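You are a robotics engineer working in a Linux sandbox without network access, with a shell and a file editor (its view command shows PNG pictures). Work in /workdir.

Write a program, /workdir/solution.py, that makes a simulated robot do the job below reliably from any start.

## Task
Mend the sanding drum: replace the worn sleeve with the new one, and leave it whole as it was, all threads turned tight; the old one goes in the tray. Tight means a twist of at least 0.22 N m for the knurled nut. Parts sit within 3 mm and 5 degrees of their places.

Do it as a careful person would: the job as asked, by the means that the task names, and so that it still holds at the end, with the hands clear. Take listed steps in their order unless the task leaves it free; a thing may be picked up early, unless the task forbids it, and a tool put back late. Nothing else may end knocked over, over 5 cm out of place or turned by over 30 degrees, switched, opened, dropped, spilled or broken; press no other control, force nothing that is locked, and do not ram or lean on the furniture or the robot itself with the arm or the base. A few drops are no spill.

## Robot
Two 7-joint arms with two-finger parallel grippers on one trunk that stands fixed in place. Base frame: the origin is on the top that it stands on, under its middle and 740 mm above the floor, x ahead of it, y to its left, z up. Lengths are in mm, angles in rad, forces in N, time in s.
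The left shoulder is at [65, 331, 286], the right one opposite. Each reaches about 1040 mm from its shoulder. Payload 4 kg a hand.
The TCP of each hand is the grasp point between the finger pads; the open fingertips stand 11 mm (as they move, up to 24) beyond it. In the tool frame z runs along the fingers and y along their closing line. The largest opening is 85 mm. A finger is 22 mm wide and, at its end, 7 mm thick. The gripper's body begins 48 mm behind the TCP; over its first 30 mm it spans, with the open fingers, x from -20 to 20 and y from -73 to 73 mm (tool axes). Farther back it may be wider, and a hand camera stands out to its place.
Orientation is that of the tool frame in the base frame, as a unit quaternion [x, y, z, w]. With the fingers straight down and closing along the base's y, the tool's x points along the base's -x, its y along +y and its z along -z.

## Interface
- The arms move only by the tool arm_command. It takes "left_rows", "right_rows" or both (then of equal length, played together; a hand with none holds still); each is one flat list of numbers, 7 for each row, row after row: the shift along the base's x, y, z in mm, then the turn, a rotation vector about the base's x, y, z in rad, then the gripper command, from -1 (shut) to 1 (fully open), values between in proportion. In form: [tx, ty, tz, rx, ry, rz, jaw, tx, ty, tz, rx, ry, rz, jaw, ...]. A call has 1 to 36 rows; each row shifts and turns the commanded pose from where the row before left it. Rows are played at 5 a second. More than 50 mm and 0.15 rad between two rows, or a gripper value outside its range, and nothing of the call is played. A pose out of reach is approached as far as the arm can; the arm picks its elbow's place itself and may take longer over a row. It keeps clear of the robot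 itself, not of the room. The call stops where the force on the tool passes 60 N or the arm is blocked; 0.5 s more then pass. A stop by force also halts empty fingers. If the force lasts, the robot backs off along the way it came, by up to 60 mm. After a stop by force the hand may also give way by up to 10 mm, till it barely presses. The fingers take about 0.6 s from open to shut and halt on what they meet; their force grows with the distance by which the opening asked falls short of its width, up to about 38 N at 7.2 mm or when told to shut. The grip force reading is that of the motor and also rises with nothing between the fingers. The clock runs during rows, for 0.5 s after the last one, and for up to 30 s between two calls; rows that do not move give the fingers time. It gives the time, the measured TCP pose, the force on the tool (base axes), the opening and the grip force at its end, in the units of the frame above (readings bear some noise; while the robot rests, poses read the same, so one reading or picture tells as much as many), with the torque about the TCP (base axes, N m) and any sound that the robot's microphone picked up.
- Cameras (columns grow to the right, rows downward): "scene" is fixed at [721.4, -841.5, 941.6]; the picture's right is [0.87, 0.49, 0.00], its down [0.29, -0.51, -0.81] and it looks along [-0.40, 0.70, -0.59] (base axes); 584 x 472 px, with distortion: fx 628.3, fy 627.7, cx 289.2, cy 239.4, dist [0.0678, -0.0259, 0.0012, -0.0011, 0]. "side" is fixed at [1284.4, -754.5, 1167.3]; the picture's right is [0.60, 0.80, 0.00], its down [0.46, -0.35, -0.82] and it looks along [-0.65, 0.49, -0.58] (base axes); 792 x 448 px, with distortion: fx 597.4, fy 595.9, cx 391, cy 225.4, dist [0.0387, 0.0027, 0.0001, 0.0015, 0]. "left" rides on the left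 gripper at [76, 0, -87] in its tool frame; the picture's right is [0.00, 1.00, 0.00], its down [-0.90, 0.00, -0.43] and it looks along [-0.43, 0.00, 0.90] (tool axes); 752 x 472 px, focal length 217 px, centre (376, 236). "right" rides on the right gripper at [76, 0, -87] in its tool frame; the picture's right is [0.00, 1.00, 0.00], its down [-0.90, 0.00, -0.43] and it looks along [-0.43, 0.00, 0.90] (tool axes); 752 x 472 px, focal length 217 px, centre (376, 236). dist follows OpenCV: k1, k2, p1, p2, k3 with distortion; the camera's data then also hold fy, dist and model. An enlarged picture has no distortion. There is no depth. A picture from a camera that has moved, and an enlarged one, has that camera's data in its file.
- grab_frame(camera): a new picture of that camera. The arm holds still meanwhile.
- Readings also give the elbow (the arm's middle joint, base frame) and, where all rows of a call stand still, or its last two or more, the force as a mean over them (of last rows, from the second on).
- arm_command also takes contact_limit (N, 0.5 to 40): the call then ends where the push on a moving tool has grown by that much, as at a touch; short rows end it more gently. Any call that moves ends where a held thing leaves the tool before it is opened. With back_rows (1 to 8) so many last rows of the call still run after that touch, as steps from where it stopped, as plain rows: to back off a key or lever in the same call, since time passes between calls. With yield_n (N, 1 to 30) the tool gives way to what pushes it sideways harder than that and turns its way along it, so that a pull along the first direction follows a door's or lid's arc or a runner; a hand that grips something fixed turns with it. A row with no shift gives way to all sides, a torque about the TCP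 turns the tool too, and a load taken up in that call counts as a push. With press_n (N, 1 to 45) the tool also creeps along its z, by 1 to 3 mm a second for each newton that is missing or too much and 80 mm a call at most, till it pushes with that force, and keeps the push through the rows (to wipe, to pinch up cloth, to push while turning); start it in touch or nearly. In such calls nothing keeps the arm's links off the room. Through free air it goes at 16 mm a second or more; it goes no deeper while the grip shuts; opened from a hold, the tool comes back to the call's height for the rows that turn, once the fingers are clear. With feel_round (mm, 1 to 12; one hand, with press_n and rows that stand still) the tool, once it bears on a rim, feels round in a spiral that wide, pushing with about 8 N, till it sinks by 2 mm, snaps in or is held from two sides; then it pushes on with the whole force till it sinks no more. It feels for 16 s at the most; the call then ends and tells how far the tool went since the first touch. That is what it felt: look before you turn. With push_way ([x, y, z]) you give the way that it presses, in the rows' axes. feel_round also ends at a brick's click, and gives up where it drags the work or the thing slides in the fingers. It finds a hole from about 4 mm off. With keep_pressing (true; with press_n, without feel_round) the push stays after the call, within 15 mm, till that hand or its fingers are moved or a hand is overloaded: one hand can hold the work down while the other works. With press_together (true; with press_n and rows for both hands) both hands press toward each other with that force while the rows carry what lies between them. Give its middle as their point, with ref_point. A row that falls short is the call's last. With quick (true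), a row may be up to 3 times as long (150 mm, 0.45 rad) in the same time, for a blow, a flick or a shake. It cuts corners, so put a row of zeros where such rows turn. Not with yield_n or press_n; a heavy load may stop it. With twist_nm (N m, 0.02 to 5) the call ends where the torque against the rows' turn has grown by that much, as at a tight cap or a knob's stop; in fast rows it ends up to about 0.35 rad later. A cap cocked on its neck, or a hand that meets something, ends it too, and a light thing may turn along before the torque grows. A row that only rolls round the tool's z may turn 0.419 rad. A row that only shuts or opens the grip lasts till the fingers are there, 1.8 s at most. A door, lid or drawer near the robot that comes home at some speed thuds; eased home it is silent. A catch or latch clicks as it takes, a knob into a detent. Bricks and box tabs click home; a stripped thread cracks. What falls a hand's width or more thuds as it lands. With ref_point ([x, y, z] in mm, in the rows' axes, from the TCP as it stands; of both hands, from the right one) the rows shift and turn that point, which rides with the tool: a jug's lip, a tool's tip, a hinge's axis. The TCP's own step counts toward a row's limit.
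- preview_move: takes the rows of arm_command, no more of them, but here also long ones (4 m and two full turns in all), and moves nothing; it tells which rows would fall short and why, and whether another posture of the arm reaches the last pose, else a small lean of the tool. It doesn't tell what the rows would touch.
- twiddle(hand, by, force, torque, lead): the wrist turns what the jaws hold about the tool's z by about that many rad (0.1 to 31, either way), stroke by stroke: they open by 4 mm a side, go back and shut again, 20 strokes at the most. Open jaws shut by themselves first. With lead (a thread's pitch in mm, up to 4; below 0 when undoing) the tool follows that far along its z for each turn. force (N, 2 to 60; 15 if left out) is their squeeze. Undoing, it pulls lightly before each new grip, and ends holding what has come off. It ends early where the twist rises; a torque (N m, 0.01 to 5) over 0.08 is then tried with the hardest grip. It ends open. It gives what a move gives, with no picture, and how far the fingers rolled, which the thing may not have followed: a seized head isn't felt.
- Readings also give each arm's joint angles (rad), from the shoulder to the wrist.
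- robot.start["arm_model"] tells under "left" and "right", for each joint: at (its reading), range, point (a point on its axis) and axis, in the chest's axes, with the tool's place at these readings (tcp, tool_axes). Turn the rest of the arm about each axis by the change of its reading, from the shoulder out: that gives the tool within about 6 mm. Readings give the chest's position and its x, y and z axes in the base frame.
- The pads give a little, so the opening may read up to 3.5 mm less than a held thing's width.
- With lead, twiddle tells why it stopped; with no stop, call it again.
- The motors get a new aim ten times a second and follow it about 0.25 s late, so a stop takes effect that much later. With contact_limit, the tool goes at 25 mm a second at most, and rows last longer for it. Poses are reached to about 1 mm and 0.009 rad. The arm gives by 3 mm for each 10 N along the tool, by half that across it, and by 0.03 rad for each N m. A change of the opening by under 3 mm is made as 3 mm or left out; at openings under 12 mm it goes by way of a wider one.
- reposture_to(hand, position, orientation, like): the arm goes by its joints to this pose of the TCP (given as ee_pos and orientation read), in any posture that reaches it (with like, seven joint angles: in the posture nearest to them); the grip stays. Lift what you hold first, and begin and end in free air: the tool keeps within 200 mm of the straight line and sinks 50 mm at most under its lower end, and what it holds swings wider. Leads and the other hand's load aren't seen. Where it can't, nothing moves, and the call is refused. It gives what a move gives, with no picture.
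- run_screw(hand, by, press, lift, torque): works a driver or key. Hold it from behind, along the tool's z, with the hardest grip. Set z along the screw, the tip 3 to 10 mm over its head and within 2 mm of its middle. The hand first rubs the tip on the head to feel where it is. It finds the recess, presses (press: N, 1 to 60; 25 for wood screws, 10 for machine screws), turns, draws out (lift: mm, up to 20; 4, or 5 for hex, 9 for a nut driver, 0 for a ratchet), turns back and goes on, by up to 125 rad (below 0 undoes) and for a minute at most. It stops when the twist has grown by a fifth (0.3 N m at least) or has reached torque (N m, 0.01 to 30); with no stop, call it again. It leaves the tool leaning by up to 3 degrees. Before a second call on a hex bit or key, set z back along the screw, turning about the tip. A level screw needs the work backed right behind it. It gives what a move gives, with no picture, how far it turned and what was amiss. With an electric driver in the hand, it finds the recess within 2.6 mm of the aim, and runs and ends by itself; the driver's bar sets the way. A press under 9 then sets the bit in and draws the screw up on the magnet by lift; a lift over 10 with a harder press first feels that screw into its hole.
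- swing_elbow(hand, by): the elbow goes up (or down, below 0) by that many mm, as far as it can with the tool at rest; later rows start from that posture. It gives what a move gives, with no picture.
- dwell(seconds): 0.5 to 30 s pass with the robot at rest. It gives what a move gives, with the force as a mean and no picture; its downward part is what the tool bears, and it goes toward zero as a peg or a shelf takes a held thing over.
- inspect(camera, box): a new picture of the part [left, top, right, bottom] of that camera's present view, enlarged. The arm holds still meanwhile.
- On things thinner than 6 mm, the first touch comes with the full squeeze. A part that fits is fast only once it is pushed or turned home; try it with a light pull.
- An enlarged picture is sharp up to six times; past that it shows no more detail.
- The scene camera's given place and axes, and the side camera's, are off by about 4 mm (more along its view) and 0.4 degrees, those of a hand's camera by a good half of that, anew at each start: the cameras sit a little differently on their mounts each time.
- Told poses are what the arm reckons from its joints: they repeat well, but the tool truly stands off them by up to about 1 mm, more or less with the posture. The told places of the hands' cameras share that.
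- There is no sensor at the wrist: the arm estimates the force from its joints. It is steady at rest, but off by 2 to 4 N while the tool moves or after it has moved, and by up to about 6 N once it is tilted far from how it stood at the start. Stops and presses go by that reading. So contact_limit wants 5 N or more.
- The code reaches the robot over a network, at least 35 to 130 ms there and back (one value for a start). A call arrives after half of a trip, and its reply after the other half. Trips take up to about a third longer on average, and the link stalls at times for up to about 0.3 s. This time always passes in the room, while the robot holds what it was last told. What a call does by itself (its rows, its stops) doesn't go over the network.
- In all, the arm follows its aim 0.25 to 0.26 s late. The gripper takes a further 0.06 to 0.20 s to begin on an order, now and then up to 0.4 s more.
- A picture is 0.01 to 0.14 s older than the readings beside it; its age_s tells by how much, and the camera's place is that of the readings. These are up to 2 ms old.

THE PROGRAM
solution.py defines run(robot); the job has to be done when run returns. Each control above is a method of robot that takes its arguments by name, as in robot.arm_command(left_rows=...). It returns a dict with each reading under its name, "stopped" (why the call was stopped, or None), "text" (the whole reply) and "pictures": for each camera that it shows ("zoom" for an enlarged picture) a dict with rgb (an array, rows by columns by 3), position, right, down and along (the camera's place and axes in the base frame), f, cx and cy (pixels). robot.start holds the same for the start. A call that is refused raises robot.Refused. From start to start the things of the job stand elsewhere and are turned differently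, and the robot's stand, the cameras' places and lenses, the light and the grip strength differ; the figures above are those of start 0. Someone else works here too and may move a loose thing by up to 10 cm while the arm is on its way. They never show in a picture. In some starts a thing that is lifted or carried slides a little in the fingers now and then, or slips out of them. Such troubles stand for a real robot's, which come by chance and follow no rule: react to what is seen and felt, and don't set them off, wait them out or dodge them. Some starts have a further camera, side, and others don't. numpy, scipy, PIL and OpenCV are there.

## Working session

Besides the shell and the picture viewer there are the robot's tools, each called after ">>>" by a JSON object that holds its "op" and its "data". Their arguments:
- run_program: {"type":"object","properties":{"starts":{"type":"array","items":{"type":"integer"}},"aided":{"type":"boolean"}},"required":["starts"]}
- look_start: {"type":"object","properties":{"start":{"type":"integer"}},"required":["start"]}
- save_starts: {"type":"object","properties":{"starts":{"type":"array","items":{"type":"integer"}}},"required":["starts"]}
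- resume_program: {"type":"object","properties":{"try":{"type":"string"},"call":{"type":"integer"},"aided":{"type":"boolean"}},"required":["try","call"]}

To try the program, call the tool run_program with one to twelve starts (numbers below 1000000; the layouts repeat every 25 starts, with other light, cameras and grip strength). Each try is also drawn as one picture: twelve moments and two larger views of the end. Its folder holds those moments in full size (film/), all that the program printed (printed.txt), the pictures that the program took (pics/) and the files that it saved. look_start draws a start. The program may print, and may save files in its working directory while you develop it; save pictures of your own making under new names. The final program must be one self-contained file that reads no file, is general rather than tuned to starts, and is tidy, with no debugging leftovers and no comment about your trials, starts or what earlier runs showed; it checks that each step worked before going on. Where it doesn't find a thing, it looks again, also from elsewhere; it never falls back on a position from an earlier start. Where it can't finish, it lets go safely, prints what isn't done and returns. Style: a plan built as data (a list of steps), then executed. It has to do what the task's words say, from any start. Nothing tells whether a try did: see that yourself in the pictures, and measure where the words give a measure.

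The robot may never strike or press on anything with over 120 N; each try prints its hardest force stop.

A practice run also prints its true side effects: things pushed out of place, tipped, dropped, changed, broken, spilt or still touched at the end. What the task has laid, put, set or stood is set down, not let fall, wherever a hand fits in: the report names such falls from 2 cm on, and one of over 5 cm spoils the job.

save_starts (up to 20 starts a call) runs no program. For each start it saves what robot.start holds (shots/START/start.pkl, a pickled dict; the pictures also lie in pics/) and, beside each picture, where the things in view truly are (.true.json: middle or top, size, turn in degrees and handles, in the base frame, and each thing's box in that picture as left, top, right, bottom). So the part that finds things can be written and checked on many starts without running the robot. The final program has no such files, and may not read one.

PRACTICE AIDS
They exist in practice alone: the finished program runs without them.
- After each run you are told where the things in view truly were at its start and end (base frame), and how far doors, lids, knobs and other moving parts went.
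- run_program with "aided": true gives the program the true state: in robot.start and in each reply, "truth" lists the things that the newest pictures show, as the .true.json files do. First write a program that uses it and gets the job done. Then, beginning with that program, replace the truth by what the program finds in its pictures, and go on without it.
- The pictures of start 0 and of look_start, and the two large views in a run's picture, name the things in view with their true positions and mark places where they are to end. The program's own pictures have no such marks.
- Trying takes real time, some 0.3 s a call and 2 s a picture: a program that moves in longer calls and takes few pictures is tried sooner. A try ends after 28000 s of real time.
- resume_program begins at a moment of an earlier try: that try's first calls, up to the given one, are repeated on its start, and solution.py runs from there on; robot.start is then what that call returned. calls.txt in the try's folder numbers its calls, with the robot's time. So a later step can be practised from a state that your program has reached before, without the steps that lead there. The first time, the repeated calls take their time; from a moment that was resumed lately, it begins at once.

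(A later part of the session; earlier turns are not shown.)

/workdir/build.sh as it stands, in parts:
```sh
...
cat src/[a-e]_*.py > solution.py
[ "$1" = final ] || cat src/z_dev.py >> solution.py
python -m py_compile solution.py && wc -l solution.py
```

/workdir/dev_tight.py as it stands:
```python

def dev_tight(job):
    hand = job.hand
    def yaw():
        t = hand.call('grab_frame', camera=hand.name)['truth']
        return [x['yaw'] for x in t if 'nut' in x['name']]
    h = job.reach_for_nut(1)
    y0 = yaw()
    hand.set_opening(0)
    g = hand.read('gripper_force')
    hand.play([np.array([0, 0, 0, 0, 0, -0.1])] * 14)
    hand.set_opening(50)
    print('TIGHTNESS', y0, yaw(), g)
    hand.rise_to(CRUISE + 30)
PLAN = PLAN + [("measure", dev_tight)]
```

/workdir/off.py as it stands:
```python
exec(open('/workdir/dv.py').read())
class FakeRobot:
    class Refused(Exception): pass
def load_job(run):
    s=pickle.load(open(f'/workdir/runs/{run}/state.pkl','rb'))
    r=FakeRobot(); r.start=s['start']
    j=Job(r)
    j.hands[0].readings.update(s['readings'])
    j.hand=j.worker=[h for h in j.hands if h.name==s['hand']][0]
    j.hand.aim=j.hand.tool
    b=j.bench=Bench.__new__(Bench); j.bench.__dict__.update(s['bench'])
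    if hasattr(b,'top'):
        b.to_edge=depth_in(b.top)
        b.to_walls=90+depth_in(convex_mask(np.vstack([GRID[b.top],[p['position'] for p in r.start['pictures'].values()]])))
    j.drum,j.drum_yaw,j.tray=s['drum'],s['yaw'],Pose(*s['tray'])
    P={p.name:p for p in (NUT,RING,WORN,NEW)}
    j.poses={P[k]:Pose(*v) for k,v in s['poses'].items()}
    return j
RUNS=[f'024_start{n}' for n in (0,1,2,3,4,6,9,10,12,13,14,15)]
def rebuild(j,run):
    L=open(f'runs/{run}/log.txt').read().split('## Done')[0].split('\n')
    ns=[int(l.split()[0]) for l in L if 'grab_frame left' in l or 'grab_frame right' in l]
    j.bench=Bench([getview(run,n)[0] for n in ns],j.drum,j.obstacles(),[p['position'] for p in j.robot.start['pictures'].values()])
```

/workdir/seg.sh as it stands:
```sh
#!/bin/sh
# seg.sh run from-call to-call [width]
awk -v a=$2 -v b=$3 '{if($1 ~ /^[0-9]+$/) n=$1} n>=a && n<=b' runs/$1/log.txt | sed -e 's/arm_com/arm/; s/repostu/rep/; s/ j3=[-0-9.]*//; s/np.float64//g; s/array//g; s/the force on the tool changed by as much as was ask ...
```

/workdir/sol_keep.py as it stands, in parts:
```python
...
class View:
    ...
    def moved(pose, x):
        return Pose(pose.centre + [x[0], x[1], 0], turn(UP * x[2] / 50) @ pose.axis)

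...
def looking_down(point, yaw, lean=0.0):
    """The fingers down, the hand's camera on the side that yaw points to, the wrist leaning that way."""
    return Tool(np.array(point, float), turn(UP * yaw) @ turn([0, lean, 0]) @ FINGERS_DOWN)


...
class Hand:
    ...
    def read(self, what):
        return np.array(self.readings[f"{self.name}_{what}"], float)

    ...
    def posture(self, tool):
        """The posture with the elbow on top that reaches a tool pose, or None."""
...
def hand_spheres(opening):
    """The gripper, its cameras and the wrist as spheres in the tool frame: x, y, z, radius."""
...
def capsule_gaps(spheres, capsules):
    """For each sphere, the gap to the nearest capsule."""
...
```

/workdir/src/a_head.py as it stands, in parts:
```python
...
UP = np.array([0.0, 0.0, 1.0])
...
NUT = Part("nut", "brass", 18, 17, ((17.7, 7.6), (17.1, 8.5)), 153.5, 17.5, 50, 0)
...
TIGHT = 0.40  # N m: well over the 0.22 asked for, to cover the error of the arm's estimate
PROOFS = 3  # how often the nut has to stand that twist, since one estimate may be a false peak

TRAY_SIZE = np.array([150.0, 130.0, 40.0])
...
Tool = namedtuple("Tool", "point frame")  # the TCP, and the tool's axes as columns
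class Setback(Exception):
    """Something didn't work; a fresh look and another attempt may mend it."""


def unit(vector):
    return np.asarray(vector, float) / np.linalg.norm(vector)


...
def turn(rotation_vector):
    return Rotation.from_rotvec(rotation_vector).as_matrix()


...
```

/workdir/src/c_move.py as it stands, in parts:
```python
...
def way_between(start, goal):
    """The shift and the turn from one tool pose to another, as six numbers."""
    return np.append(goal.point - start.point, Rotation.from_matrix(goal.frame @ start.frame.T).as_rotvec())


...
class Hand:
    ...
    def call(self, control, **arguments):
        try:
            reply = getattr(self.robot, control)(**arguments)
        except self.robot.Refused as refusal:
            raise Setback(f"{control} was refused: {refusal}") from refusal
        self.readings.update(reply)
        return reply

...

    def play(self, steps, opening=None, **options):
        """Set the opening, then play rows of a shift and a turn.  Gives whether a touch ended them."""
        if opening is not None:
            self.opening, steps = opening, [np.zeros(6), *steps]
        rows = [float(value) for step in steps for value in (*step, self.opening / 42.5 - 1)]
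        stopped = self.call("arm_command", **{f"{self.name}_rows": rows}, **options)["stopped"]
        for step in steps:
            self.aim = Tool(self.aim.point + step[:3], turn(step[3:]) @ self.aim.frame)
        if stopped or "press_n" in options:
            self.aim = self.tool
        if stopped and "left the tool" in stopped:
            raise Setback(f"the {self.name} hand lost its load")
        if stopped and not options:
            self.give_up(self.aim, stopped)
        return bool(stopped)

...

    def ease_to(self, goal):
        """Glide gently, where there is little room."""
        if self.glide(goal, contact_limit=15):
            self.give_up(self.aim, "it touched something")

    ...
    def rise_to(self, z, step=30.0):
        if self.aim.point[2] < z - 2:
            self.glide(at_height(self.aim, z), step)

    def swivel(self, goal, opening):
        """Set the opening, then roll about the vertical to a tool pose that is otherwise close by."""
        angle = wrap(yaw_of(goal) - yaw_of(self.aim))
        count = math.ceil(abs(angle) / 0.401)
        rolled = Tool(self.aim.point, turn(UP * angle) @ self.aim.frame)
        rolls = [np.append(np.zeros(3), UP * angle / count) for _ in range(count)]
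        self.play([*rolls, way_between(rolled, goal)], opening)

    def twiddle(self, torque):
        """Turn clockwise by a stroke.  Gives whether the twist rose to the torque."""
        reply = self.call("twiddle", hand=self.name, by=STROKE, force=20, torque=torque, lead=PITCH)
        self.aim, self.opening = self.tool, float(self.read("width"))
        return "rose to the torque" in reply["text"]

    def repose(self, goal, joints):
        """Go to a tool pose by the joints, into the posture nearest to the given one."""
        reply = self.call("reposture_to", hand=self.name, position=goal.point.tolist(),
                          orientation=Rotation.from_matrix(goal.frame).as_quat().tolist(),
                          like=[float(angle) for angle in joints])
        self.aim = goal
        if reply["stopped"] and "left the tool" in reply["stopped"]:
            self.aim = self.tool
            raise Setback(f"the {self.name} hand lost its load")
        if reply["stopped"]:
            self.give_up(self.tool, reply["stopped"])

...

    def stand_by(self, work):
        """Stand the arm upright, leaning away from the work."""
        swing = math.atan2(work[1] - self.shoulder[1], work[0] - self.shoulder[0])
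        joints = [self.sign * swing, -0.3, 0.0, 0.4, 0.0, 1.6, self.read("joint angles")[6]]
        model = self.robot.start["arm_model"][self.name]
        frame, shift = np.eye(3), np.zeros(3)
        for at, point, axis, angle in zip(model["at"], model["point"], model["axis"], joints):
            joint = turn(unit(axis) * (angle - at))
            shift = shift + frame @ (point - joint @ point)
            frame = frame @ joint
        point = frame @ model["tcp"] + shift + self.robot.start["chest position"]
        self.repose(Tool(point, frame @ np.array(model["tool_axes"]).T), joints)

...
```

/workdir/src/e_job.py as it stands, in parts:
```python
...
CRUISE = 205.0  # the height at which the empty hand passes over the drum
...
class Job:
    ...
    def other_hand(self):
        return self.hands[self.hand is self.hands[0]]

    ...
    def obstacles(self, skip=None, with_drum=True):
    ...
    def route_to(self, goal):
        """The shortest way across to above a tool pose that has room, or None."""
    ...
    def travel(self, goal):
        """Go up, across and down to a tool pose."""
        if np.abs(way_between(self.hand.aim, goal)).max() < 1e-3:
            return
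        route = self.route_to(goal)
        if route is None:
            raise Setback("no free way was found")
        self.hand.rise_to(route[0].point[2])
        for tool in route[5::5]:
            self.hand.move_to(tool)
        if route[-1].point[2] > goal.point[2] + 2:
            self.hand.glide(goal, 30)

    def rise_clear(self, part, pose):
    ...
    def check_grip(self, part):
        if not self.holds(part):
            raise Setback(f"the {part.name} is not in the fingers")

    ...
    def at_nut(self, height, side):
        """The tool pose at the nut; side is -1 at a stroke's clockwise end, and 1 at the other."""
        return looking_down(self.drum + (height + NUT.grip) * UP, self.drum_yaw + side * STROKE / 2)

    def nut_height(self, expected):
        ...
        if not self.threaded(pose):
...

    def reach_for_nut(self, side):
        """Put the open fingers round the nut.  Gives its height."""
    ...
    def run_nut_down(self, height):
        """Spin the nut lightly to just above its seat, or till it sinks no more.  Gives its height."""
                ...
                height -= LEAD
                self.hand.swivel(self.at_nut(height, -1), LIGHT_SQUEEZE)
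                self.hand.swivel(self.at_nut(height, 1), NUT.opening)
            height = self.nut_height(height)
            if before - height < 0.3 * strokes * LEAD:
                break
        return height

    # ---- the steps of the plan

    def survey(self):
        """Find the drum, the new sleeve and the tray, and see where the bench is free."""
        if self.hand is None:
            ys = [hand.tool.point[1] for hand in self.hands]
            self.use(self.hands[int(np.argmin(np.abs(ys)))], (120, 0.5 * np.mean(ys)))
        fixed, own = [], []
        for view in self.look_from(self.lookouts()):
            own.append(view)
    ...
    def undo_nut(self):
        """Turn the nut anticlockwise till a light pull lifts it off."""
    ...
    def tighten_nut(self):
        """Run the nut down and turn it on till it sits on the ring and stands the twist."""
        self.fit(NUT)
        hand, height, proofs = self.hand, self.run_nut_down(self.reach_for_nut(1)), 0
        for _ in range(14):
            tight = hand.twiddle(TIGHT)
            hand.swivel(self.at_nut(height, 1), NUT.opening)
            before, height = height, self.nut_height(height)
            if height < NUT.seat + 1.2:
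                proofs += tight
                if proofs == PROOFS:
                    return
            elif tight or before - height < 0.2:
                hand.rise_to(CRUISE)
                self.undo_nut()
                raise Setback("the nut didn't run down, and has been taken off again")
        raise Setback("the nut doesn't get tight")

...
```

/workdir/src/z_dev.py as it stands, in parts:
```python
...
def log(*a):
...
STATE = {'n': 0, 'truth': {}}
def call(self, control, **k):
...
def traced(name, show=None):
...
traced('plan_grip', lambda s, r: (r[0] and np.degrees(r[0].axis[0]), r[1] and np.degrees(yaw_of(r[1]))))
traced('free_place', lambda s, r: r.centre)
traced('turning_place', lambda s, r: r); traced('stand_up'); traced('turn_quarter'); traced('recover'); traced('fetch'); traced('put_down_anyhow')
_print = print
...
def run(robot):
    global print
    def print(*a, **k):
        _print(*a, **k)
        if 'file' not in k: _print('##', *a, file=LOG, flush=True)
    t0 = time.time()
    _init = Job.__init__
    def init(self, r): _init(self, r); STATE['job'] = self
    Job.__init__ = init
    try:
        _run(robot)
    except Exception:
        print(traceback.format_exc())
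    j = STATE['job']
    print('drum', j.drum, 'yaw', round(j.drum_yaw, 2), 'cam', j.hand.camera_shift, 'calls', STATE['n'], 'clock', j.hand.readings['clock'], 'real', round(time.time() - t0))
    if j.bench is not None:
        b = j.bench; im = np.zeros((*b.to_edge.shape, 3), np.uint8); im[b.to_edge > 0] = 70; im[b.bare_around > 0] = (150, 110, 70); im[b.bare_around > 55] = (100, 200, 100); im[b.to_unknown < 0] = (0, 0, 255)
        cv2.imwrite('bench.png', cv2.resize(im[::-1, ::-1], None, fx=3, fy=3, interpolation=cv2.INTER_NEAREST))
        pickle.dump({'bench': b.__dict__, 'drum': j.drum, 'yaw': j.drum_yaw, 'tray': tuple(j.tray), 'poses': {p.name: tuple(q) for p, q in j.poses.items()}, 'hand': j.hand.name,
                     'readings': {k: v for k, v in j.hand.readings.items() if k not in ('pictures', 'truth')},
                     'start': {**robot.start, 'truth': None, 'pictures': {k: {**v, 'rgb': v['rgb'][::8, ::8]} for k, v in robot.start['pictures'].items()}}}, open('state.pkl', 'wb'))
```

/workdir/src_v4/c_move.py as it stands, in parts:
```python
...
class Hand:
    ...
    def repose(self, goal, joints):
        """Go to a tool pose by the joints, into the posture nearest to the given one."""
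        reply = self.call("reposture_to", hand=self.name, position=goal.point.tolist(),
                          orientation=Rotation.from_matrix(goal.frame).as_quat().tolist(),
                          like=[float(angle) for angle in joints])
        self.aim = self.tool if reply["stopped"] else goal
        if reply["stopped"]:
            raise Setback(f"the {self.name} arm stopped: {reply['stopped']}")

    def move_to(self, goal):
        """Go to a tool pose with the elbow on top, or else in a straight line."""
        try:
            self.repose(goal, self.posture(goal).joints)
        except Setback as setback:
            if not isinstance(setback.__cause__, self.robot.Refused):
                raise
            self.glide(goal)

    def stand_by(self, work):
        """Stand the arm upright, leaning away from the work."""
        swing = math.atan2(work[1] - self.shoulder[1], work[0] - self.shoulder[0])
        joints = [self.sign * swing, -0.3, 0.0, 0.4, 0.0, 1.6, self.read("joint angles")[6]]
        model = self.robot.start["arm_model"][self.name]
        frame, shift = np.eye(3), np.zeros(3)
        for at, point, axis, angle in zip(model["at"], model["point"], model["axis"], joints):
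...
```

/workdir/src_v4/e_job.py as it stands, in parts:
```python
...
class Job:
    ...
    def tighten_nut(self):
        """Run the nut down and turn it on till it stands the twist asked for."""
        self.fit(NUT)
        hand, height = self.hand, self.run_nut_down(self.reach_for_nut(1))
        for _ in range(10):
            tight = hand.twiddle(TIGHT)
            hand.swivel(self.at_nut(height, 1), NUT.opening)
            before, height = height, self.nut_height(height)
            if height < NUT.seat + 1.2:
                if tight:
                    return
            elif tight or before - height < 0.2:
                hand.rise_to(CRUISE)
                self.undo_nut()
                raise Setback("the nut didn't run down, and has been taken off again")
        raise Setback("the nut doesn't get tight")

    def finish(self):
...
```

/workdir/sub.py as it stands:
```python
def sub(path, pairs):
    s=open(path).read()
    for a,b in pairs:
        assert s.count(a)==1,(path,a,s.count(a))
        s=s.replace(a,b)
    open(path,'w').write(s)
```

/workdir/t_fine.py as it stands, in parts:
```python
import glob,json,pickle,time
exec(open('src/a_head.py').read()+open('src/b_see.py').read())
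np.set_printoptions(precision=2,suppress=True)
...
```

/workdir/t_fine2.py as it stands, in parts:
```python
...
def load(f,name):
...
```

```bash
cd /workdir && grep -h "would meet" runs/0[23]*/log.txt | sed -e 's/^ *[0-9]* t=[0-9.]* //; s/w=.*would/would/' | cut -c1-110 | sort | uniq | awk '{k=int($3/8) int($4/8) int($5/8)} !s[k]++' | head -20; cat > t6.py <<'EOF'
exec(open('/workdir/off.py').read())
for run,p,yaw,lean,op in (('034_start53',(182.6,-389.2,167.4),66,19.8,51),('034_start53',(182.6,-389.2,167.4),66,-19.8,51),):
    j=load_job(run)
    t=looking_down(p,math.radians(yaw),math.radians(lean))
    o=j.other_hand(); print(o.shoulder,o.read('elbow'),o.read('joint angles'),o.read('ee_pos'))
    sp=hand_spheres(op); raw=sp.copy(); sp[:,:3]=t.point+sp[:,:3]@t.frame.T
    po=j.hand.posture(t)
    if po is None: print('none'); continue
    sp=np.vstack([sp,[(*q,48) for q in np.linspace(po.elbow,po.wrist,6)]])
    for c in j.obstacles()[4:9]:
        g=capsule_gaps(sp,[c]); k=g.argmin(); print(lean,np.round(c[0]),np.round(c[1]),c[2],'gap',g.min().round(),raw[k] if k<len(raw) else 'fore',sp[k])
EOF
python t6.py; grep -n "^ 16[5-9] " runs/025_start3/log.txt | cut -c1-140; ./seg.sh 034_start53 113 118 150;  ./seg.sh 034_start55 126 136 150
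```

```text
arm_com l p=[ 182.5 -389.   167.1] yawould meet the other arm; short by 22.0 mm and 0.0']
arm_com l p=[ 208.9 -372.1  324.6] yawould meet the other arm; short by 23.0 mm and 0.0']
arm_com r p=[164.  115.7  44. ] yawould meet the robot's body; short by 4.0 mm and "]
[  59.9 -330.   285.7] [  23.  -447.   688.1] [ 1.22 -0.3   0.04  0.39 -0.1   1.61 -2.58] [ 118.8 -124.4  960.8]
19.8 [  60. -330.  286.] [  23. -447.  688.] 58 gap 37.0 [   0.    0. -115.   46.] [ 198.44 -353.61  275.6    46.  ]
19.8 [ 60. 330.   0.] [ 60. 330. 286.] 48 gap 325.0 fore [147.     1.61 533.98  48.  ]
19.8 [ 60. 330. 286.] [ 60. 330. 286.] 72 gap 301.0 fore [147.     1.61 533.98  48.  ]
19.8 [  60. -330.    0.] [  60. -330.  286.] 48 gap 34.0 [  0.  -33.5 -58.   22. ] [ 159.99 -357.63  221.97   22.  ]
19.8 [  60. -330.  286.] [  60. -330.  286.] 72 gap 23.0 [   0.    0. -115.   46.] [ 198.44 -353.61  275.6    46.  ]
[  59.9 -330.   285.7] [  23.  -447.   688.1] [ 1.22 -0.3   0.04  0.39 -0.1   1.61 -2.58] [ 118.8 -124.4  960.8]
none
270: 165 t=292.5 repostu l p=[ 224.3 -305.1  330.3] yaw=-70 tilt=19.5 w=74.5 g=0.1 F=[-1.5, 1.7, -1.2] Tz=0.06 j3=-0.0  
272: 167 t=293.9 arm_com l p=[ 209.  -370.6  325.3] yaw=-82 tilt=22.8 w=74.5 g=0.0 F=[-1.6, 0.4, -1.4] Tz=0.11 j3=-0.1  ['left hand out of r
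275: 168 t=295.1 arm_com l p=[ 208.8 -370.6  326. ] yaw=-82 tilt=22.8 w=85.1 g=0.1 F=[-1.6, 0.7, -1.4] Tz=0.18 j3=-0.1  
280: 169 t=296.1 arm_com l p=[ 208.8 -370.6  326. ] yaw=-82 tilt=22.8 w=74.5 g=0.2 F=[-1.8, 0.5, -1.5] Tz=0.18 j3=-0.1  
 113 t=216.8 rep l p=[ 173.1 -211.9 234.9] yaw=25 tilt=6.7 w=74.4 g=0.1 F=[-1.4, 0.1, -0.6] Tz=0.03 
 114 t=218.7 rep l p=[ 205. -308.6 234.9] yaw=50 tilt=13.4 w=74.4 g=0.1 F=[-1.4, 0.0, -0.5] Tz=0.16 
 115 t=221.0 rep l p=[ 196.1 -417.6 235.1] yaw=75 tilt=19.9 w=74.4 g=0.1 F=[-1.2, 0.5, 0.2] Tz=0.2 
 116 t=221.8 arm l p=[ 195.6 -418.5 208.2] yaw=75 tilt=20.2 w=74.4 g=0.4 F=[-1.6, 0.5, 1.7] Tz=0.22 
 117 grab_frame left 
 118 t=223.3 arm l p=[ 196. -417.7 113.2] yaw=75 tilt=20.0 w=74.4 g=0.0 F=[-0.9, 1.1, 1.5] Tz=0.41 
 126 t=250.0 arm r p=[ 17.6 204.5 300.2] yaw=-42 tilt=0.1 w=85.1 g=0.1 F=[-0.4, -0.7, 1.0] Tz=-0.01 
 127 grab_frame right 
 spot red in 2: [ 3.94 255.03 37. ] [0. 0. 1.] score=0.92
 spot red in 2: [ 0.21 265.82 26. ] [-0.29 0.96 0. ] score=0.68
 spot red in 2: None None score=0.00
 spot red in 2: None None score=0.00
 spot red in 2: None None score=0.00
 128 inspect right 
 fit new sleeve: [ 3.71 253.84 36.89] d=[-0.23 -1.19 -0.11] tilt=[ 0. -0.] share=1.00
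 < whereabouts (([ 3.71, 253.84, 36.89]), ([ 0., -0., 1.])) cpu 0.4
 > plan_grip new sleeve
 < plan_grip ((-19.646597171486896), (-125.7591099736657)) cpu 0.4
 129 t=251.7 arm r p=[ 17.6 204.5 300.4] yaw=-42 tilt=0.1 w=74.2 g=0.1 F=[-0.5, -0.5, 0.6] Tz=0.0 
 130 t=255.9 rep r p=[-24. 205.8 299.7] yaw=27 tilt=5.0 w=74.2 g=0.1 F=[-1.0, 0.0, -1.3] Tz=-0.04 
 131 t=259.9 rep r p=[-43.5 213.3 300.2] yaw=96 tilt=10.1 w=74.2 g=0.1 F=[0.5, -0.3, -1.8] Tz=0.02 
 ! repre_to was refused: it found no way there; nothing moved
 133 t=262.3 arm r p=[-30.7 229.8 300.2] yaw=165 tilt=15.1 w=74.2 g=0.1 F=[2.2, 0.1, -1.0] Tz=-0.11 
 134 t=266.5 rep r p=[ 3.9 253. 299.6] yaw=-126 tilt=19.9 w=74.2 g=0.1 F=[0.3, -0.3, 2.5] Tz=-0.07 
 135 t=267.9 arm r p=[ 2.8 253.3 204.7] yaw=-126 tilt=20.0 w=74.2 g=0.1 F=[0.4, 0.3, 1.5] Tz=0.02 
 136 grab_frame right 
```

```bash
cd /workdir && cat > t6.py <<'EOF'
exec(open('/workdir/off.py').read())
rows=[]
for d in sorted(glob.glob('runs/027_*')+glob.glob('runs/034_*')+glob.glob('runs/026_*')):
    run=d[5:]; j=load_job(run); o=j.other_hand()
    caps={'upper':(o.shoulder,o.read('elbow'),58),'post':(o.shoulder*[1,1,0],o.shoulder,48),'sh':(o.shoulder,o.shoulder,72)}
    best={}
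    for f in sorted(glob.glob(d+'/p[0-9]*.pkl'))[4:]:
        t=Tool(*pickle.load(open(f,'rb'))['tool'])
        sp=hand_spheres(60); raw=sp.copy(); sp[:,:3]=t.point+sp[:,:3]@t.frame.T
        for n,c in caps.items():
            g=capsule_gaps(sp,[c]); k=g.argmin()
            if g[k]<best.get(n,(999,))[0]: best[n]=(round(g[k]),raw[k][:3].astype(int).tolist(),(sp[k][:3]-o.shoulder).round().astype(int).tolist())
    if min(v[0] for v in best.values())<32: print(run,best)
EOF
python t6.py; grep -n "yaw=-82" runs/025_start3/log.txt | head -2 | cut -c1-100; ./seg.sh 025_start3 158 166 160
```

```text
026_start12 {'upper': (21, [82, 0, -92], [65, -49, 106]), 'post': (43, [50, 24, -155], [65, -100, -59]), 'sh': (26, [50, 24, -155], [66, -100, -40])}
026_start13 {'upper': (16, [50, 24, -155], [-31, -89, 43]), 'post': (28, [50, 24, -155], [-31, -89, 43]), 'sh': (4, [50, 24, -155], [-31, -89, 43])}
027_start38 {'upper': (16, [50, 24, -155], [-33, -89, 44]), 'post': (28, [50, 24, -155], [-33, -89, 44]), 'sh': (4, [50, 24, -155], [-33, -89, 44])}
027_start40 {'upper': (45, [0, -38, -58], [114, -44, -30]), 'post': (29, [0, -34, 8], [80, -36, -225]), 'sh': (31, [0, -38, -58], [114, -44, -30])}
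027_start42 {'upper': (44, [50, -24, -155], [-5, -130, -13]), 'post': (50, [50, -24, -155], [-6, -126, -57]), 'sh': (30, [50, -24, -155], [-5, -130, -13])}
027_start43 {'upper': (40, [0, -38, -58], [94, -72, -23]), 'post': (46, [-32, 0, -125], [62, -110, -50]), 'sh': (26, [0, -38, -58], [94, -72, -23])}
027_start45 {'upper': (42, [-32, 0, -125], [124, 26, 47]), 'post': (46, [-32, 0, -125], [124, 25, -45]), 'sh': (30, [-32, 0, -125], [124, 25, -45])}
027_start46 {'upper': (41, [82, 0, -92], [-46, -114, 11]), 'post': (46, [-32, 0, -125], [125, 17, -90]), 'sh': (27, [82, 0, -92], [-46, -114, 11])}
027_start48 {'upper': (38, [0, -38, -58], [100, -57, -23]), 'post': (45, [0, -38, -58], [100, -57, -156]), 'sh': (24, [0, -38, -58], [100, -57, -23])}
027_start49 {'upper': (44, [82, 0, -92], [-23, -125, 11]), 'post': (51, [-32, 0, -125], [105, -78, -46]), 'sh': (30, [82, 0, -92], [-23, -125, 11])}
034_start50 {'upper': (42, [0, -38, -58], [106, -56, -23]), 'post': (47, [0, -38, -58], [102, -56, -161]), 'sh': (28, [0, -38, -58], [106, -56, -23])}
034_start53 {'upper': (42, [0, -38, -58], [104, -59, -23]), 'post': (46, [-32, 0, -125], [112, 60, -92]), 'sh': (28, [0, -38, -58], [104, -59, -23])}
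034_start55 {'upper': (25, [-32, 0, -125], [-65, -87, 47]), 'post': (28, [-32, 0, -125], [-64, -87, -46]), 'sh': (13, [-32, 0, -125], [-64, -87, -46])}
034_start56 {'upper': (45, [82, 0, -92], [-2, -127, 11]), 'post': (43, [50, -24, -155], [-39, -113, -63]), 'sh': (31, [82, 0, -92], [-2, -127, 11])}
034_start60 {'upper': (38, [0, -38, -58], [102, 56, -24]), 'post': (44, [0, -42, -35], [97, 51, -185]), 'sh': (24, [0, -38, -58], [102, 56, -24])}
034_start61 {'upper': (38, [0, -38, -58], [-26, -113, -22]), 'post': (46, [0, -38, -58], [-25, -113, -117]), 'sh': (24, [0, -38, -58], [-26, -113, -22])}
272: 167 t=293.9 arm_com l p=[ 209.  -370.6  325.3] yaw=-82 tilt=22.8 w=74.5 g=0.0 F=[-1.6, 0.4, -1.
275: 168 t=295.1 arm_com l p=[ 208.8 -370.6  326. ] yaw=-82 tilt=22.8 w=85.1 g=0.1 F=[-1.6, 0.7, -1.
 158 t=286.1 rep l p=[169.7 59.8 359.4] yaw=-0 tilt=0.3 w=74.5 g=0.0 F=[-0.6, 0.1, -0.4] Tz=0.13 
 159 grab_frame left 
 160 grab_frame scene 
 161 grab_frame side 
 spot red in 6: [ 195.09 -426.31 37. ] [0. 0. 1.] score=0.76
 spot red in 6: [ 195.2 -436.88 26. ] [0.09 1. 0. ] score=0.85
 spot red in 6: None None score=0.00
 spot red in 6: None None score=0.00
 spot red in 6: None None score=0.00
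 162 inspect left 
 fit new sleeve: [ 195. -437.74 26.02] d=[-0.2 -0.86 0.02] tilt=[ 2.61 55.57] share=0.66
 fit new sleeve: [ 195.29 -431.72 30.45] d=[0.09 5.16 4.45] tilt=[ 2.63 55.45] share=0.73
 < whereabouts (([ 195.29, -431.72, 30.45]), ([ 0.05, 0.97, -0.25])) cpu 1.2
## Done: upset new.
 > whereabouts new sleeve
 < whereabouts (([ 195.29, -431.72, 30.45]), ([ 0.05, 0.97, -0.25])) cpu 0.0
 > plan_grip new sleeve
 < plan_grip ((56.15367855213292), (-92.71975211602813)) cpu 0.0
 163 t=288.7 rep l p=[210.8 -61.2 350. ] yaw=-23 tilt=6.6 w=74.5 g=0.0 F=[-0.5, 0.9, 1.2] Tz=0.16 
 164 t=290.5 rep l p=[ 232.8 -182.1 340.6] yaw=-47 tilt=12.8 w=74.5 g=0.1 F=[-1.0, 1.1, 0.4] Tz=0.07 
 165 t=292.5 rep l p=[ 224.3 -305.1 330.3] yaw=-70 tilt=19.5 w=74.5 g=0.1 F=[-1.5, 1.7, -1.2] Tz=0.06 
 ! repre_to was refused: it found no way there; nothing moved
```

```bash
cd /workdir && cat > solution.py <<'EOF'
def run(robot):
    for rows in ([0,0,20,0,0,0,1]*2,[-20,45,0,0,0,-0.1,0.2]*4,[-80,180,0,0,0,-0.4,0.2],[300,0,0,0,0,0,1]*3):
        r=robot.preview_move(left_rows=[float(x) for x in rows])
        print({k:v for k,v in r.items() if k!='pictures'})
EOF
```

```text
(no output)
```

>>> {"op": "resume_program", "data": {"try": "034_start53", "call": 125}}

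```text
start 53: the program ran to its end; ended at 231 s after 4 calls; force stops 0; side effects: drum sleeve is still touched; picture: runs/035_start53/film.png
truly, at the start (base frame, mm): new sleeve middle [194.0, -428.0, 37.0], turned -174.0 degrees; guide ring middle [100.0, -130.0, 139.0], turned -90.0 degrees; knurled nut middle [100.0, -130.0, 153.0], turned -90.0 degrees; worn sleeve middle [100.0, -130.0, 95.0], turned -90.0 degrees; tray top [110.0, 140.0, 4.0], turned -90.0 degrees; leaflet middle [350.0, -245.0, 133.0], turned -87.0 degrees
truly, at the end (base frame, mm): rubber core middle [100.0, -130.0, 96.0], turned -90.0 degrees; new sleeve middle [193.0, -427.0, 127.0], turned -175.0 degrees; guide ring middle [180.0, -240.0, 6.0], turned -15.0 degrees; knurled nut middle [180.0, -20.0, 9.0], turned -62.0 degrees; worn sleeve middle [111.0, 140.0, 41.0], turned -120.0 degrees; tray top [110.0, 140.0, 4.0], turned -90.0 degrees; leaflet middle [350.0, -245.0, 133.0], turned -87.0 degrees
{'stopped': None, 'text': 'every row is in reach', 'every row is in reach': ''}
{'stopped': None, 'text': "left hand would fall short: row 2, 3, 4 (row 2: the arm would meet the robot's body; short by 49.0 mm and 0.105 rad; another posture of the arm reaches the last pose)", 'left hand would fall short': "row 2, 3, 4 (row 2: the arm would meet the robot's body; short by 49.0 mm and 0.105 rad; another posture of the arm reaches the last pose)"}
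{'stopped': None, 'text': "left hand would fall short: row 1 (row 1: the arm would meet the robot's body; short by 147.0 mm and 0.297 rad; another posture of the arm reaches the last pose)", 'left hand would fall short': "row 1 (row 1: the arm would meet the robot's body; short by 147.0 mm and 0.297 rad; another posture of the arm reaches the last pose)"}
{'stopped': None, 'text': 'left hand would fall short: row 1, 2, 3 (row 1: joint 4 at its end (1 is at the shoulder); short by 162.0 mm and 0.0 rad; no clear posture reaches the last pose from here)', 'left hand would fall short': 'row 1, 2, 3 (row 1: joint 4 at its end (1 is at the shoulder); short by 162.0 mm and 0.0 rad; no clear posture reaches the last pose from here)'}
```

```bash
cd /workdir && python - <<'EOF'
from sub import sub
sub('src/a_head.py', [
('''PROOFS = 3  # how often the nut has to stand that twist, since one estimate may be a false peak
''','''FIRM = 0.65  # N m: the nut is turned no harder than this
'''),
('''    """Something didn't work; a fresh look and another attempt may mend it."""
''','''    """Something didn't work; a fresh look and another attempt may mend it."""


class Refusal(Setback):
    """The robot refused a call, and nothing has moved."""
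'''),
])
s=open('src/c_move.py').read()
i=s.index('    def play(self'); k=s.index('    def ease_to')
s=s[:i]+'''    def rows(self, steps):
        """Steps of a shift and a turn, as the argument of a call."""
        jaw = self.opening / 42.5 - 1
        return {f"{self.name}_rows": [float(value) for step in steps for value in (*step, jaw)]}

    def steps_to(self, goal, step):
        way = way_between(self.aim, goal)
        count = math.ceil(np.clip(max(np.linalg.norm(way[:3]) / step, np.linalg.norm(way[3:]) / 0.14), 1, 35))
        return [way / count] * count

    def play(self, steps, opening=None, **options):
        """Set the opening, then play steps of a shift and a turn.  Gives whether a touch ended them."""
        if opening is not None:
            self.opening, steps = opening, [np.zeros(6), *steps]
        stopped = self.call("arm_command", **self.rows(steps), **options)["stopped"]
        for step in steps:
            self.aim = Tool(self.aim.point + step[:3], turn(step[3:]) @ self.aim.frame)
        if stopped or "press_n" in options:
            self.aim = self.tool
        self.heed(stopped, touch_expected=bool(options))
        return bool(stopped)

    def heed(self, stopped, touch_expected=False):
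        if stopped and "left the tool" in stopped:
            raise Setback(f"the {self.name} hand lost its load")
        if stopped and not touch_expected:
            self.give_up(self.tool, stopped)

    def give_up(self, tool, reason):
        """Note a tool pose that the arm can't take, so that no later way leads there."""
        self.aim = self.tool
        self.barred.append(tool)
        raise Setback(f"the {self.name} arm stopped: {reason}")

    def set_opening(self, opening):
        if opening != self.opening:
            self.play([], opening)

    def glide(self, goal, step=25.0, **options):
        """Go to a tool pose in a straight line.  Gives whether a touch ended that."""
        stopped = self.play(self.steps_to(goal, step), **options)
        if not stopped and np.linalg.norm(self.tool.point - goal.point) > 8:
            self.give_up(goal, "it fell short of its aim")
        return stopped

'''+s[k:]
i=s.index('        self.aim = goal\n        if reply["stopped"] and'); k=s.index('    def stand_by')
s=s[:i]+'''        self.aim = self.tool if reply["stopped"] else goal
        self.heed(reply["stopped"])

    def move_to(self, goal):
        """Go to a tool pose: across by the joints, or else in a straight line.  Gives whether it could."""
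        way = np.abs(way_between(self.aim, goal))
        if max(way[:2].max(), 100 * way[3:].max()) > 0.3:
            with contextlib.suppress(Refusal):
                self.repose(goal, self.posture(goal).joints)
                return True
        elif way[2] < 2:
            return True
        if "fall short" in self.call("preview_move", **self.rows(self.steps_to(goal, 30)))["text"]:
            self.barred.append(goal)
            return False
        self.glide(goal, 30)
        return True

'''+s[k:]
s=s.replace('raise Setback(f"{control} was refused','raise Refusal(f"{control} was refused')
open('src/c_move.py','w').write(s)
sub('src/e_job.py', [
('''        """Go up, across and down to a tool pose."""
        if np.abs(way_between(self.hand.aim, goal)).max() < 1e-3:
            return
        route = self.route_to(goal)
        if route is None:
            raise Setback("no free way was found")
        self.hand.rise_to(route[0].point[2])
        for tool in route[5::5]:
            self.hand.move_to(tool)
        if route[-1].point[2] > goal.point[2] + 2:
            self.hand.glide(goal, 30)
''','''        """Go up, across and down to a tool pose; where the arm can't go on, another route is taken."""
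        if np.abs(way_between(self.hand.aim, goal)).max() < 1e-3:
            return
        for _ in range(10):
            route = self.route_to(goal)
            if route is None:
                break
            if all(self.hand.move_to(tool) for tool in [*route[::5], goal]):
                return
        raise Setback("no free way was found")
'''),
('''    # ---- the steps of the plan
''','''    def twist_nut(self, height):
        """Turn the nut on in the hardest grip, in small steps.  Gives the most twist read at rest."""
        hand, most = self.hand, 0.0
        idle = hand.read("ft_torque")[2]
        hand.set_opening(NUT.squeeze)
        self.check_grip(NUT)
        for _ in range(20):
            hand.play([np.append(np.zeros(3), -0.06 * UP)])
            most = max(most, hand.read("ft_torque")[2] - idle)
            if most > FIRM:
                break
        hand.swivel(self.at_nut(height, 1), NUT.opening)
        return most

    # ---- the steps of the plan
'''),
('''        hand, height, proofs = self.hand, self.run_nut_down(self.reach_for_nut(1)), 0
        for _ in range(14):
            tight = hand.twiddle(TIGHT)
            hand.swivel(self.at_nut(height, 1), NUT.opening)
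            before, height = height, self.nut_height(height)
            if height < NUT.seat + 1.2:
                proofs += tight
                if proofs == PROOFS:
                    return
            elif tight or before - height < 0.2:
                hand.rise_to(CRUISE)
                self.undo_nut()
                raise Setback("the nut didn't run down, and has been taken off again")
''','''        hand, height = self.hand, self.run_nut_down(self.reach_for_nut(1))
        for _ in range(10):
            resists = hand.twiddle(TIGHT)
            hand.swivel(self.at_nut(height, 1), NUT.opening)
            before, height = height, self.nut_height(height)
            if not resists and before - height > 0.1:
                continue
            if height > NUT.seat + 1.5:
                hand.rise_to(CRUISE)
                self.undo_nut()
                raise Setback("the nut didn't run down, and has been taken off again")
            if self.twist_nut(height) > TIGHT:
                return
'''),
])
sub('src/z_dev.py', [
("    else:\n        extra =","    elif control == 'preview_move':\n        if 'short' in r['text']: log('   !', r['text'][:200])\n    else:\n        extra ="),
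("traced('free_place'","traced('twist_nut', lambda s, r: r)\ntraced('free_place'"),
])
EOF
./build.sh && cat dev_tight.py >> solution.py; sed -n '/def twiddle/,/def stand_by/p' src/c_move.py
```

```text
1612 solution.py
    def twiddle(self, torque):
        """Turn clockwise by a stroke.  Gives whether the twist rose to the torque."""
        reply = self.call("twiddle", hand=self.name, by=STROKE, force=20, torque=torque, lead=PITCH)
        self.aim, self.opening = self.tool, float(self.read("width"))
        return "rose to the torque" in reply["text"]

    def repose(self, goal, joints):
        """Go to a tool pose by the joints, into the posture nearest to the given one."""
        reply = self.call("reposture_to", hand=self.name, position=goal.point.tolist(),
                          orientation=Rotation.from_matrix(goal.frame).as_quat().tolist(),
                          like=[float(angle) for angle in joints])
        self.aim = self.tool if reply["stopped"] else goal
        self.heed(reply["stopped"])

    def move_to(self, goal):
        """Go to a tool pose: across by the joints, or else in a straight line.  Gives whether it could."""
        way = np.abs(way_between(self.aim, goal))
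        if max(way[:2].max(), 100 * way[3:].max()) > 0.3:
            with contextlib.suppress(Refusal):
                self.repose(goal, self.posture(goal).joints)
                return True
        elif way[2] < 2:
            return True
        if "fall short" in self.call("preview_move", **self.rows(self.steps_to(goal, 30)))["text"]:
            self.barred.append(goal)
            return False
        self.glide(goal, 30)
        return True

    def stand_by(self, work):
```

```bash
cd /workdir && python - <<'EOF'
from sub import sub
sub('src/z_dev.py', [("        _print(*a, **k)\n","        if not str(a[0]).startswith('Done'): _print(*a, **k)\n"),
("print('drum', j.drum, 'yaw', round(j.drum_yaw, 2), 'cam', j.hand.camera_shift, 'calls', STATE['n'], 'clock', j.hand.readings['clock'], 'real', round(time.time() - t0))","log('drum', j.drum, 'yaw', round(j.drum_yaw, 2), 'cam', j.hand.camera_shift)")])
EOF
./build.sh && cat dev_tight.py >> solution.py
```

```text
1612 solution.py
```

>>> {"op": "run_program", "data": {"starts": [62,63,64,65,66,67,68,69,70,71,53,54], "aided": true}}

```text
start 62: the program ran to its end; ended at 481 s after 265 calls; force stops 0; side effects: none; picture: runs/036_start62/film.png
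truly, at the start (base frame, mm): new sleeve middle [36.0, 191.0, 37.0], turned -145.0 degrees; guide ring middle [150.0, 80.0, 139.0], turned 90.0 degrees; knurled nut middle [150.0, 80.0, 153.0], turned 90.0 degrees; worn sleeve middle [150.0, 80.0, 95.0], turned 90.0 degrees; tray top [140.0, -190.0, 4.0], turned 90.0 degrees; tray middle [140.0, -190.0, 20.0], turned 90.0 degrees
truly, at the end (base frame, mm): new sleeve middle [150.0, 80.0, 95.0], turned -74.0 degrees; guide ring middle [150.0, 80.0, 139.0], turned 87.0 degrees; knurled nut middle [150.0, 80.0, 153.0], turned -158.0 degrees; worn sleeve middle [134.0, -188.0, 41.0], turned 120.0 degrees; tray top [140.0, -190.0, 4.0], turned 90.0 degrees; tray middle [140.0, -190.0, 20.0], turned 90.0 degrees; leaflet middle [-181.0, -6.0, 133.0], turned 97.0 degrees
Setback while trying to put the ring back: the right hand lost its load.
TIGHTNESS [-155.0] [-158.0] 44.0

start 63: the program ran to its end; ended at 554 s after 266 calls; force stops 0; side effects: none; picture: runs/036_start63/film.png
truly, at the start (base frame, mm): new sleeve middle [93.0, 91.0, 37.0], turned 18.0 degrees; guide ring middle [49.0, 191.0, 139.0], turned -135.0 degrees; knurled nut middle [49.0, 191.0, 153.0], turned -135.0 degrees; worn sleeve middle [49.0, 191.0, 95.0], turned -135.0 degrees; tray top [247.0, 375.0, 4.0], turned -135.0 degrees; leaflet middle [328.0, 43.0, 133.0], turned -135.0 degrees; tray middle [247.0, 375.0, 20.0], turned -135.0 degrees
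truly, at the end (base frame, mm): new sleeve middle [49.0, 191.0, 95.0], turned -42.0 degrees; guide ring middle [49.0, 191.0, 139.0], turned -17.0 degrees; knurled nut middle [49.0, 191.0, 153.0], turned -177.0 degrees; worn sleeve middle [248.0, 379.0, 41.0], turned -75.0 degrees; tray top [247.0, 375.0, 4.0], turned -135.0 degrees; leaflet middle [328.0, 43.0, 133.0], turned -135.0 degrees; tray middle [247.0, 375.0, 20.0], turned -135.0 degrees
TIGHTNESS [-177.0] [-177.0] 30.7

start 64: the program ran to its end; ended at 478 s after 256 calls; force stops 0; side effects: none; picture: runs/036_start64/film.png
truly, at the start (base frame, mm): new sleeve middle [194.0, -181.0, 37.0], turned -123.0 degrees; guide ring middle [100.0, -130.0, 139.0], turned -90.0 degrees; knurled nut middle [100.0, -130.0, 153.0], turned -90.0 degrees; worn sleeve middle [100.0, -130.0, 95.0], turned -90.0 degrees; tray top [110.0, 140.0, 4.0], turned -90.0 degrees; leaflet middle [443.0, -236.0, 133.0], turned -98.0 degrees
truly, at the end (base frame, mm): new sleeve middle [99.0, -130.0, 95.0], turned -102.0 degrees; guide ring middle [100.0, -130.0, 139.0], turned -69.0 degrees; knurled nut middle [100.0, -130.0, 153.0], turned 12.0 degrees; worn sleeve middle [106.0, 138.0, 41.0], turned -120.0 degrees; tray top [110.0, 140.0, 4.0], turned -90.0 degrees; tray middle [110.0, 140.0, 20.0], turned -90.0 degrees; leaflet middle [443.0, -236.0, 133.0], turned -98.0 degrees
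Setback while trying to put the ring back: the ring has moved.
TIGHTNESS [13.0] [12.0] 42.7

start 65: the program ran to its end; ended at 436 s after 249 calls; force stops 0; side effects: none; picture: runs/036_start65/film.png
truly, at the start (base frame, mm): new sleeve middle [133.0, 260.0, 37.0], turned 96.0 degrees; guide ring middle [100.0, 130.0, 139.0], turned 90.0 degrees; knurled nut middle [100.0, 130.0, 153.0], turned 90.0 degrees; worn sleeve middle [100.0, 130.0, 95.0], turned 90.0 degrees; tray top [90.0, -140.0, 4.0], turned 90.0 degrees
truly, at the end (base frame, mm): new sleeve middle [99.0, 129.0, 95.0], turned 125.0 degrees; guide ring middle [100.0, 130.0, 139.0], turned 99.0 degrees; knurled nut middle [100.0, 130.0, 153.0], turned 143.0 degrees; worn sleeve middle [91.0, -140.0, 41.0], turned 135.0 degrees; tray top [90.0, -140.0, 4.0], turned 90.0 degrees; tray middle [90.0, -140.0, 20.0], turned 90.0 degrees; leaflet middle [-227.0, 168.0, 133.0], turned 105.0 degrees
TIGHTNESS [143.0] [143.0] 39.9

start 66: the program ran to its end; ended at 455 s after 251 calls; force stops 0; side effects: none; picture: runs/036_start66/film.png
truly, at the start (base frame, mm): new sleeve middle [241.0, 430.0, 37.0], turned -146.0 degrees; guide ring middle [150.0, 180.0, 139.0], turned 90.0 degrees; knurled nut middle [150.0, 180.0, 153.0], turned 90.0 degrees; worn sleeve middle [150.0, 180.0, 95.0], turned 90.0 degrees; tray top [140.0, -90.0, 4.0], turned 90.0 degrees
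truly, at the end (base frame, mm): new sleeve middle [151.0, 180.0, 95.0], turned -72.0 degrees; guide ring middle [150.0, 180.0, 139.0], turned 88.0 degrees; knurled nut middle [150.0, 180.0, 153.0], turned 33.0 degrees; worn sleeve middle [139.0, -89.0, 41.0], turned 120.0 degrees; tray top [140.0, -90.0, 4.0], turned 90.0 degrees; leaflet middle [-157.0, 262.0, 133.0], turned 87.0 degrees; tray middle [140.0, -90.0, 20.0], turned 90.0 degrees
TIGHTNESS [34.0] [33.0] 32.2

start 67: the program ran to its end; ended at 430 s after 240 calls; force stops 0; side effects: none; picture: runs/036_start67/film.png
truly, at the start (base frame, mm): new sleeve middle [42.0, 176.0, 37.0], turned 106.0 degrees; guide ring middle [150.0, 130.0, 139.0], turned 90.0 degrees; knurled nut middle [150.0, 130.0, 153.0], turned 90.0 degrees; worn sleeve middle [150.0, 130.0, 95.0], turned 90.0 degrees; tray top [140.0, -140.0, 4.0], turned 90.0 degrees; tray middle [140.0, -140.0, 20.0], turned 90.0 degrees
truly, at the end (base frame, mm): new sleeve middle [150.0, 129.0, 95.0], turned 91.0 degrees; guide ring middle [150.0, 130.0, 139.0], turned 92.0 degrees; knurled nut middle [150.0, 130.0, 153.0], turned 159.0 degrees; worn sleeve middle [140.0, -139.0, 41.0], turned 120.0 degrees; tray top [140.0, -140.0, 4.0], turned 90.0 degrees; tray middle [140.0, -140.0, 20.0], turned 90.0 degrees; leaflet middle [-226.0, 169.0, 133.0], turned 94.0 degrees
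TIGHTNESS [159.0] [159.0] 42.2

start 68: the program ran to its end; ended at 472 s after 261 calls; force stops 0; side effects: none; picture: runs/036_start68/film.png
truly, at the start (base frame, mm): new sleeve middle [153.0, 216.0, 37.0], turned -148.0 degrees; guide ring middle [150.0, 80.0, 139.0], turned 90.0 degrees; knurled nut middle [150.0, 80.0, 153.0], turned 90.0 degrees; worn sleeve middle [150.0, 80.0, 95.0], turned 90.0 degrees; tray top [140.0, -190.0, 4.0], turned 90.0 degrees; tray middle [140.0, -190.0, 20.0], turned 90.0 degrees
truly, at the end (base frame, mm): new sleeve middle [150.0, 79.0, 95.0], turned -147.0 degrees; guide ring middle [150.0, 80.0, 139.0], turned 80.0 degrees; knurled nut middle [150.0, 80.0, 153.0], turned -4.0 degrees; worn sleeve middle [138.0, -190.0, 41.0], turned 120.0 degrees; tray top [140.0, -190.0, 4.0], turned 90.0 degrees; tray middle [140.0, -190.0, 20.0], turned 90.0 degrees; leaflet middle [-221.0, 152.0, 133.0], turned 99.0 degrees
Setback while trying to put the nut back: the nut is not where it was expected.
TIGHTNESS [-4.0] [-4.0] 43.9

start 69: the program ran to its end; ended at 452 s after 261 calls; force stops 0; side effects: none; picture: runs/036_start69/film.png
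truly, at the start (base frame, mm): new sleeve middle [254.0, 352.0, 37.0], turned -21.0 degrees; guide ring middle [150.0, 180.0, 139.0], turned 90.0 degrees; knurled nut middle [150.0, 180.0, 153.0], turned 90.0 degrees; worn sleeve middle [150.0, 180.0, 95.0], turned 90.0 degrees; tray top [140.0, -90.0, 4.0], turned 90.0 degrees; tray middle [140.0, -90.0, 20.0], turned 90.0 degrees
truly, at the end (base frame, mm): new sleeve middle [150.0, 180.0, 95.0], turned -35.0 degrees; guide ring middle [150.0, 180.0, 139.0], turned 75.0 degrees; knurled nut middle [150.0, 180.0, 153.0], turned 20.0 degrees; worn sleeve middle [139.0, -89.0, 41.0], turned 120.0 degrees; tray top [140.0, -90.0, 4.0], turned 90.0 degrees; tray middle [140.0, -90.0, 20.0], turned 90.0 degrees; leaflet middle [-177.0, 109.0, 133.0], turned 93.0 degrees
TIGHTNESS [20.0] [20.0] 30.7

start 70: the program ran to its end; ended at 480 s after 278 calls; force stops 0; side effects: none; picture: runs/036_start70/film.png
truly, at the start (base frame, mm): new sleeve middle [192.0, -307.0, 37.0], turned -57.0 degrees; guide ring middle [100.0, -130.0, 139.0], turned -90.0 degrees; knurled nut middle [100.0, -130.0, 153.0], turned -90.0 degrees; worn sleeve middle [100.0, -130.0, 95.0], turned -90.0 degrees; tray top [110.0, 140.0, 4.0], turned -90.0 degrees; leaflet middle [429.0, -247.0, 133.0], turned -109.0 degrees
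truly, at the end (base frame, mm): new sleeve middle [100.0, -130.0, 95.0], turned -72.0 degrees; guide ring middle [100.0, -130.0, 139.0], turned -95.0 degrees; knurled nut middle [100.0, -130.0, 153.0], turned -89.0 degrees; worn sleeve middle [105.0, 138.0, 41.0], turned -120.0 degrees; tray top [110.0, 140.0, 4.0], turned -90.0 degrees; tray middle [110.0, 140.0, 20.0], turned -90.0 degrees; leaflet middle [429.0, -247.0, 133.0], turned -109.0 degrees
TIGHTNESS [-89.0] [-89.0] 31.8

start 71: the program ran to its end; ended at 581 s after 326 calls; force stops 0; side effects: none; picture: runs/036_start71/film.png
truly, at the start (base frame, mm): new sleeve middle [192.0, 346.0, 37.0], turned -20.0 degrees; guide ring middle [150.0, 180.0, 139.0], turned 90.0 degrees; knurled nut middle [150.0, 180.0, 153.0], turned 90.0 degrees; worn sleeve middle [150.0, 180.0, 95.0], turned 90.0 degrees; tray top [140.0, -90.0, 4.0], turned 90.0 degrees
truly, at the end (base frame, mm): new sleeve middle [150.0, 180.0, 95.0], turned -6.0 degrees; guide ring middle [150.0, 180.0, 139.0], turned -108.0 degrees; knurled nut middle [150.0, 180.0, 153.0], turned 167.0 degrees; worn sleeve middle [137.0, -88.0, 41.0], turned 64.0 degrees; tray top [140.0, -90.0, 4.0], turned 90.0 degrees; tray middle [140.0, -90.0, 20.0], turned 90.0 degrees; leaflet middle [-199.0, 243.0, 133.0], turned 87.0 degrees
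Setback while trying to set the nut aside: the right hand lost its load.
Setback while trying to put the ring back: the right hand lost its load.
Setback while trying to put the ring back: the right hand lost its load.
Setback while trying to put the ring back: the ring had fallen over, and has been stood up again.
TIGHTNESS [170.0] [167.0] 32.4

start 53: the program ran to its end; ended at 510 s after 274 calls; force stops 0; side effects: none; picture: runs/036_start53/film.png
truly, at the start (base frame, mm): new sleeve middle [194.0, -428.0, 37.0], turned -174.0 degrees; guide ring middle [100.0, -130.0, 139.0], turned -90.0 degrees; knurled nut middle [100.0, -130.0, 153.0], turned -90.0 degrees; worn sleeve middle [100.0, -130.0, 95.0], turned -90.0 degrees; tray top [110.0, 140.0, 4.0], turned -90.0 degrees; leaflet middle [350.0, -245.0, 133.0], turned -87.0 degrees
truly, at the end (base frame, mm): new sleeve middle [99.0, -130.0, 95.0], turned 111.0 degrees; guide ring middle [100.0, -130.0, 139.0], turned -96.0 degrees; knurled nut middle [100.0, -130.0, 153.0], turned -124.0 degrees; worn sleeve middle [111.0, 140.0, 41.0], turned -120.0 degrees; tray top [110.0, 140.0, 4.0], turned -90.0 degrees; leaflet middle [350.0, -245.0, 133.0], turned -87.0 degrees; tray middle [110.0, 140.0, 20.0], turned -90.0 degrees
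TIGHTNESS [-124.0] [-124.0] 35.2

start 54: the program ran to its end; ended at 495 s after 274 calls; force stops 0; side effects: none; picture: runs/036_start54/film.png
truly, at the start (base frame, mm): new sleeve middle [227.0, 336.0, 37.0], turned -130.0 degrees; guide ring middle [150.0, 180.0, 139.0], turned 90.0 degrees; knurled nut middle [150.0, 180.0, 153.0], turned 90.0 degrees; worn sleeve middle [150.0, 180.0, 95.0], turned 90.0 degrees; tray top [140.0, -90.0, 4.0], turned 90.0 degrees
truly, at the end (base frame, mm): new sleeve middle [150.0, 179.0, 95.0], turned -101.0 degrees; guide ring middle [150.0, 180.0, 139.0], turned -26.0 degrees; knurled nut middle [150.0, 180.0, 153.0], turned 7.0 degrees; worn sleeve middle [143.0, -88.0, 41.0], turned 60.0 degrees; tray top [140.0, -90.0, 4.0], turned 90.0 degrees; tray middle [140.0, -90.0, 20.0], turned 90.0 degrees; leaflet middle [-180.0, 128.0, 133.0], turned 95.0 degrees
Setback while trying to put the ring back: the ring is not where it was expected.
Setback while trying to put the nut back: the right hand lost its load.
TIGHTNESS [8.0] [7.0] 42.6
```

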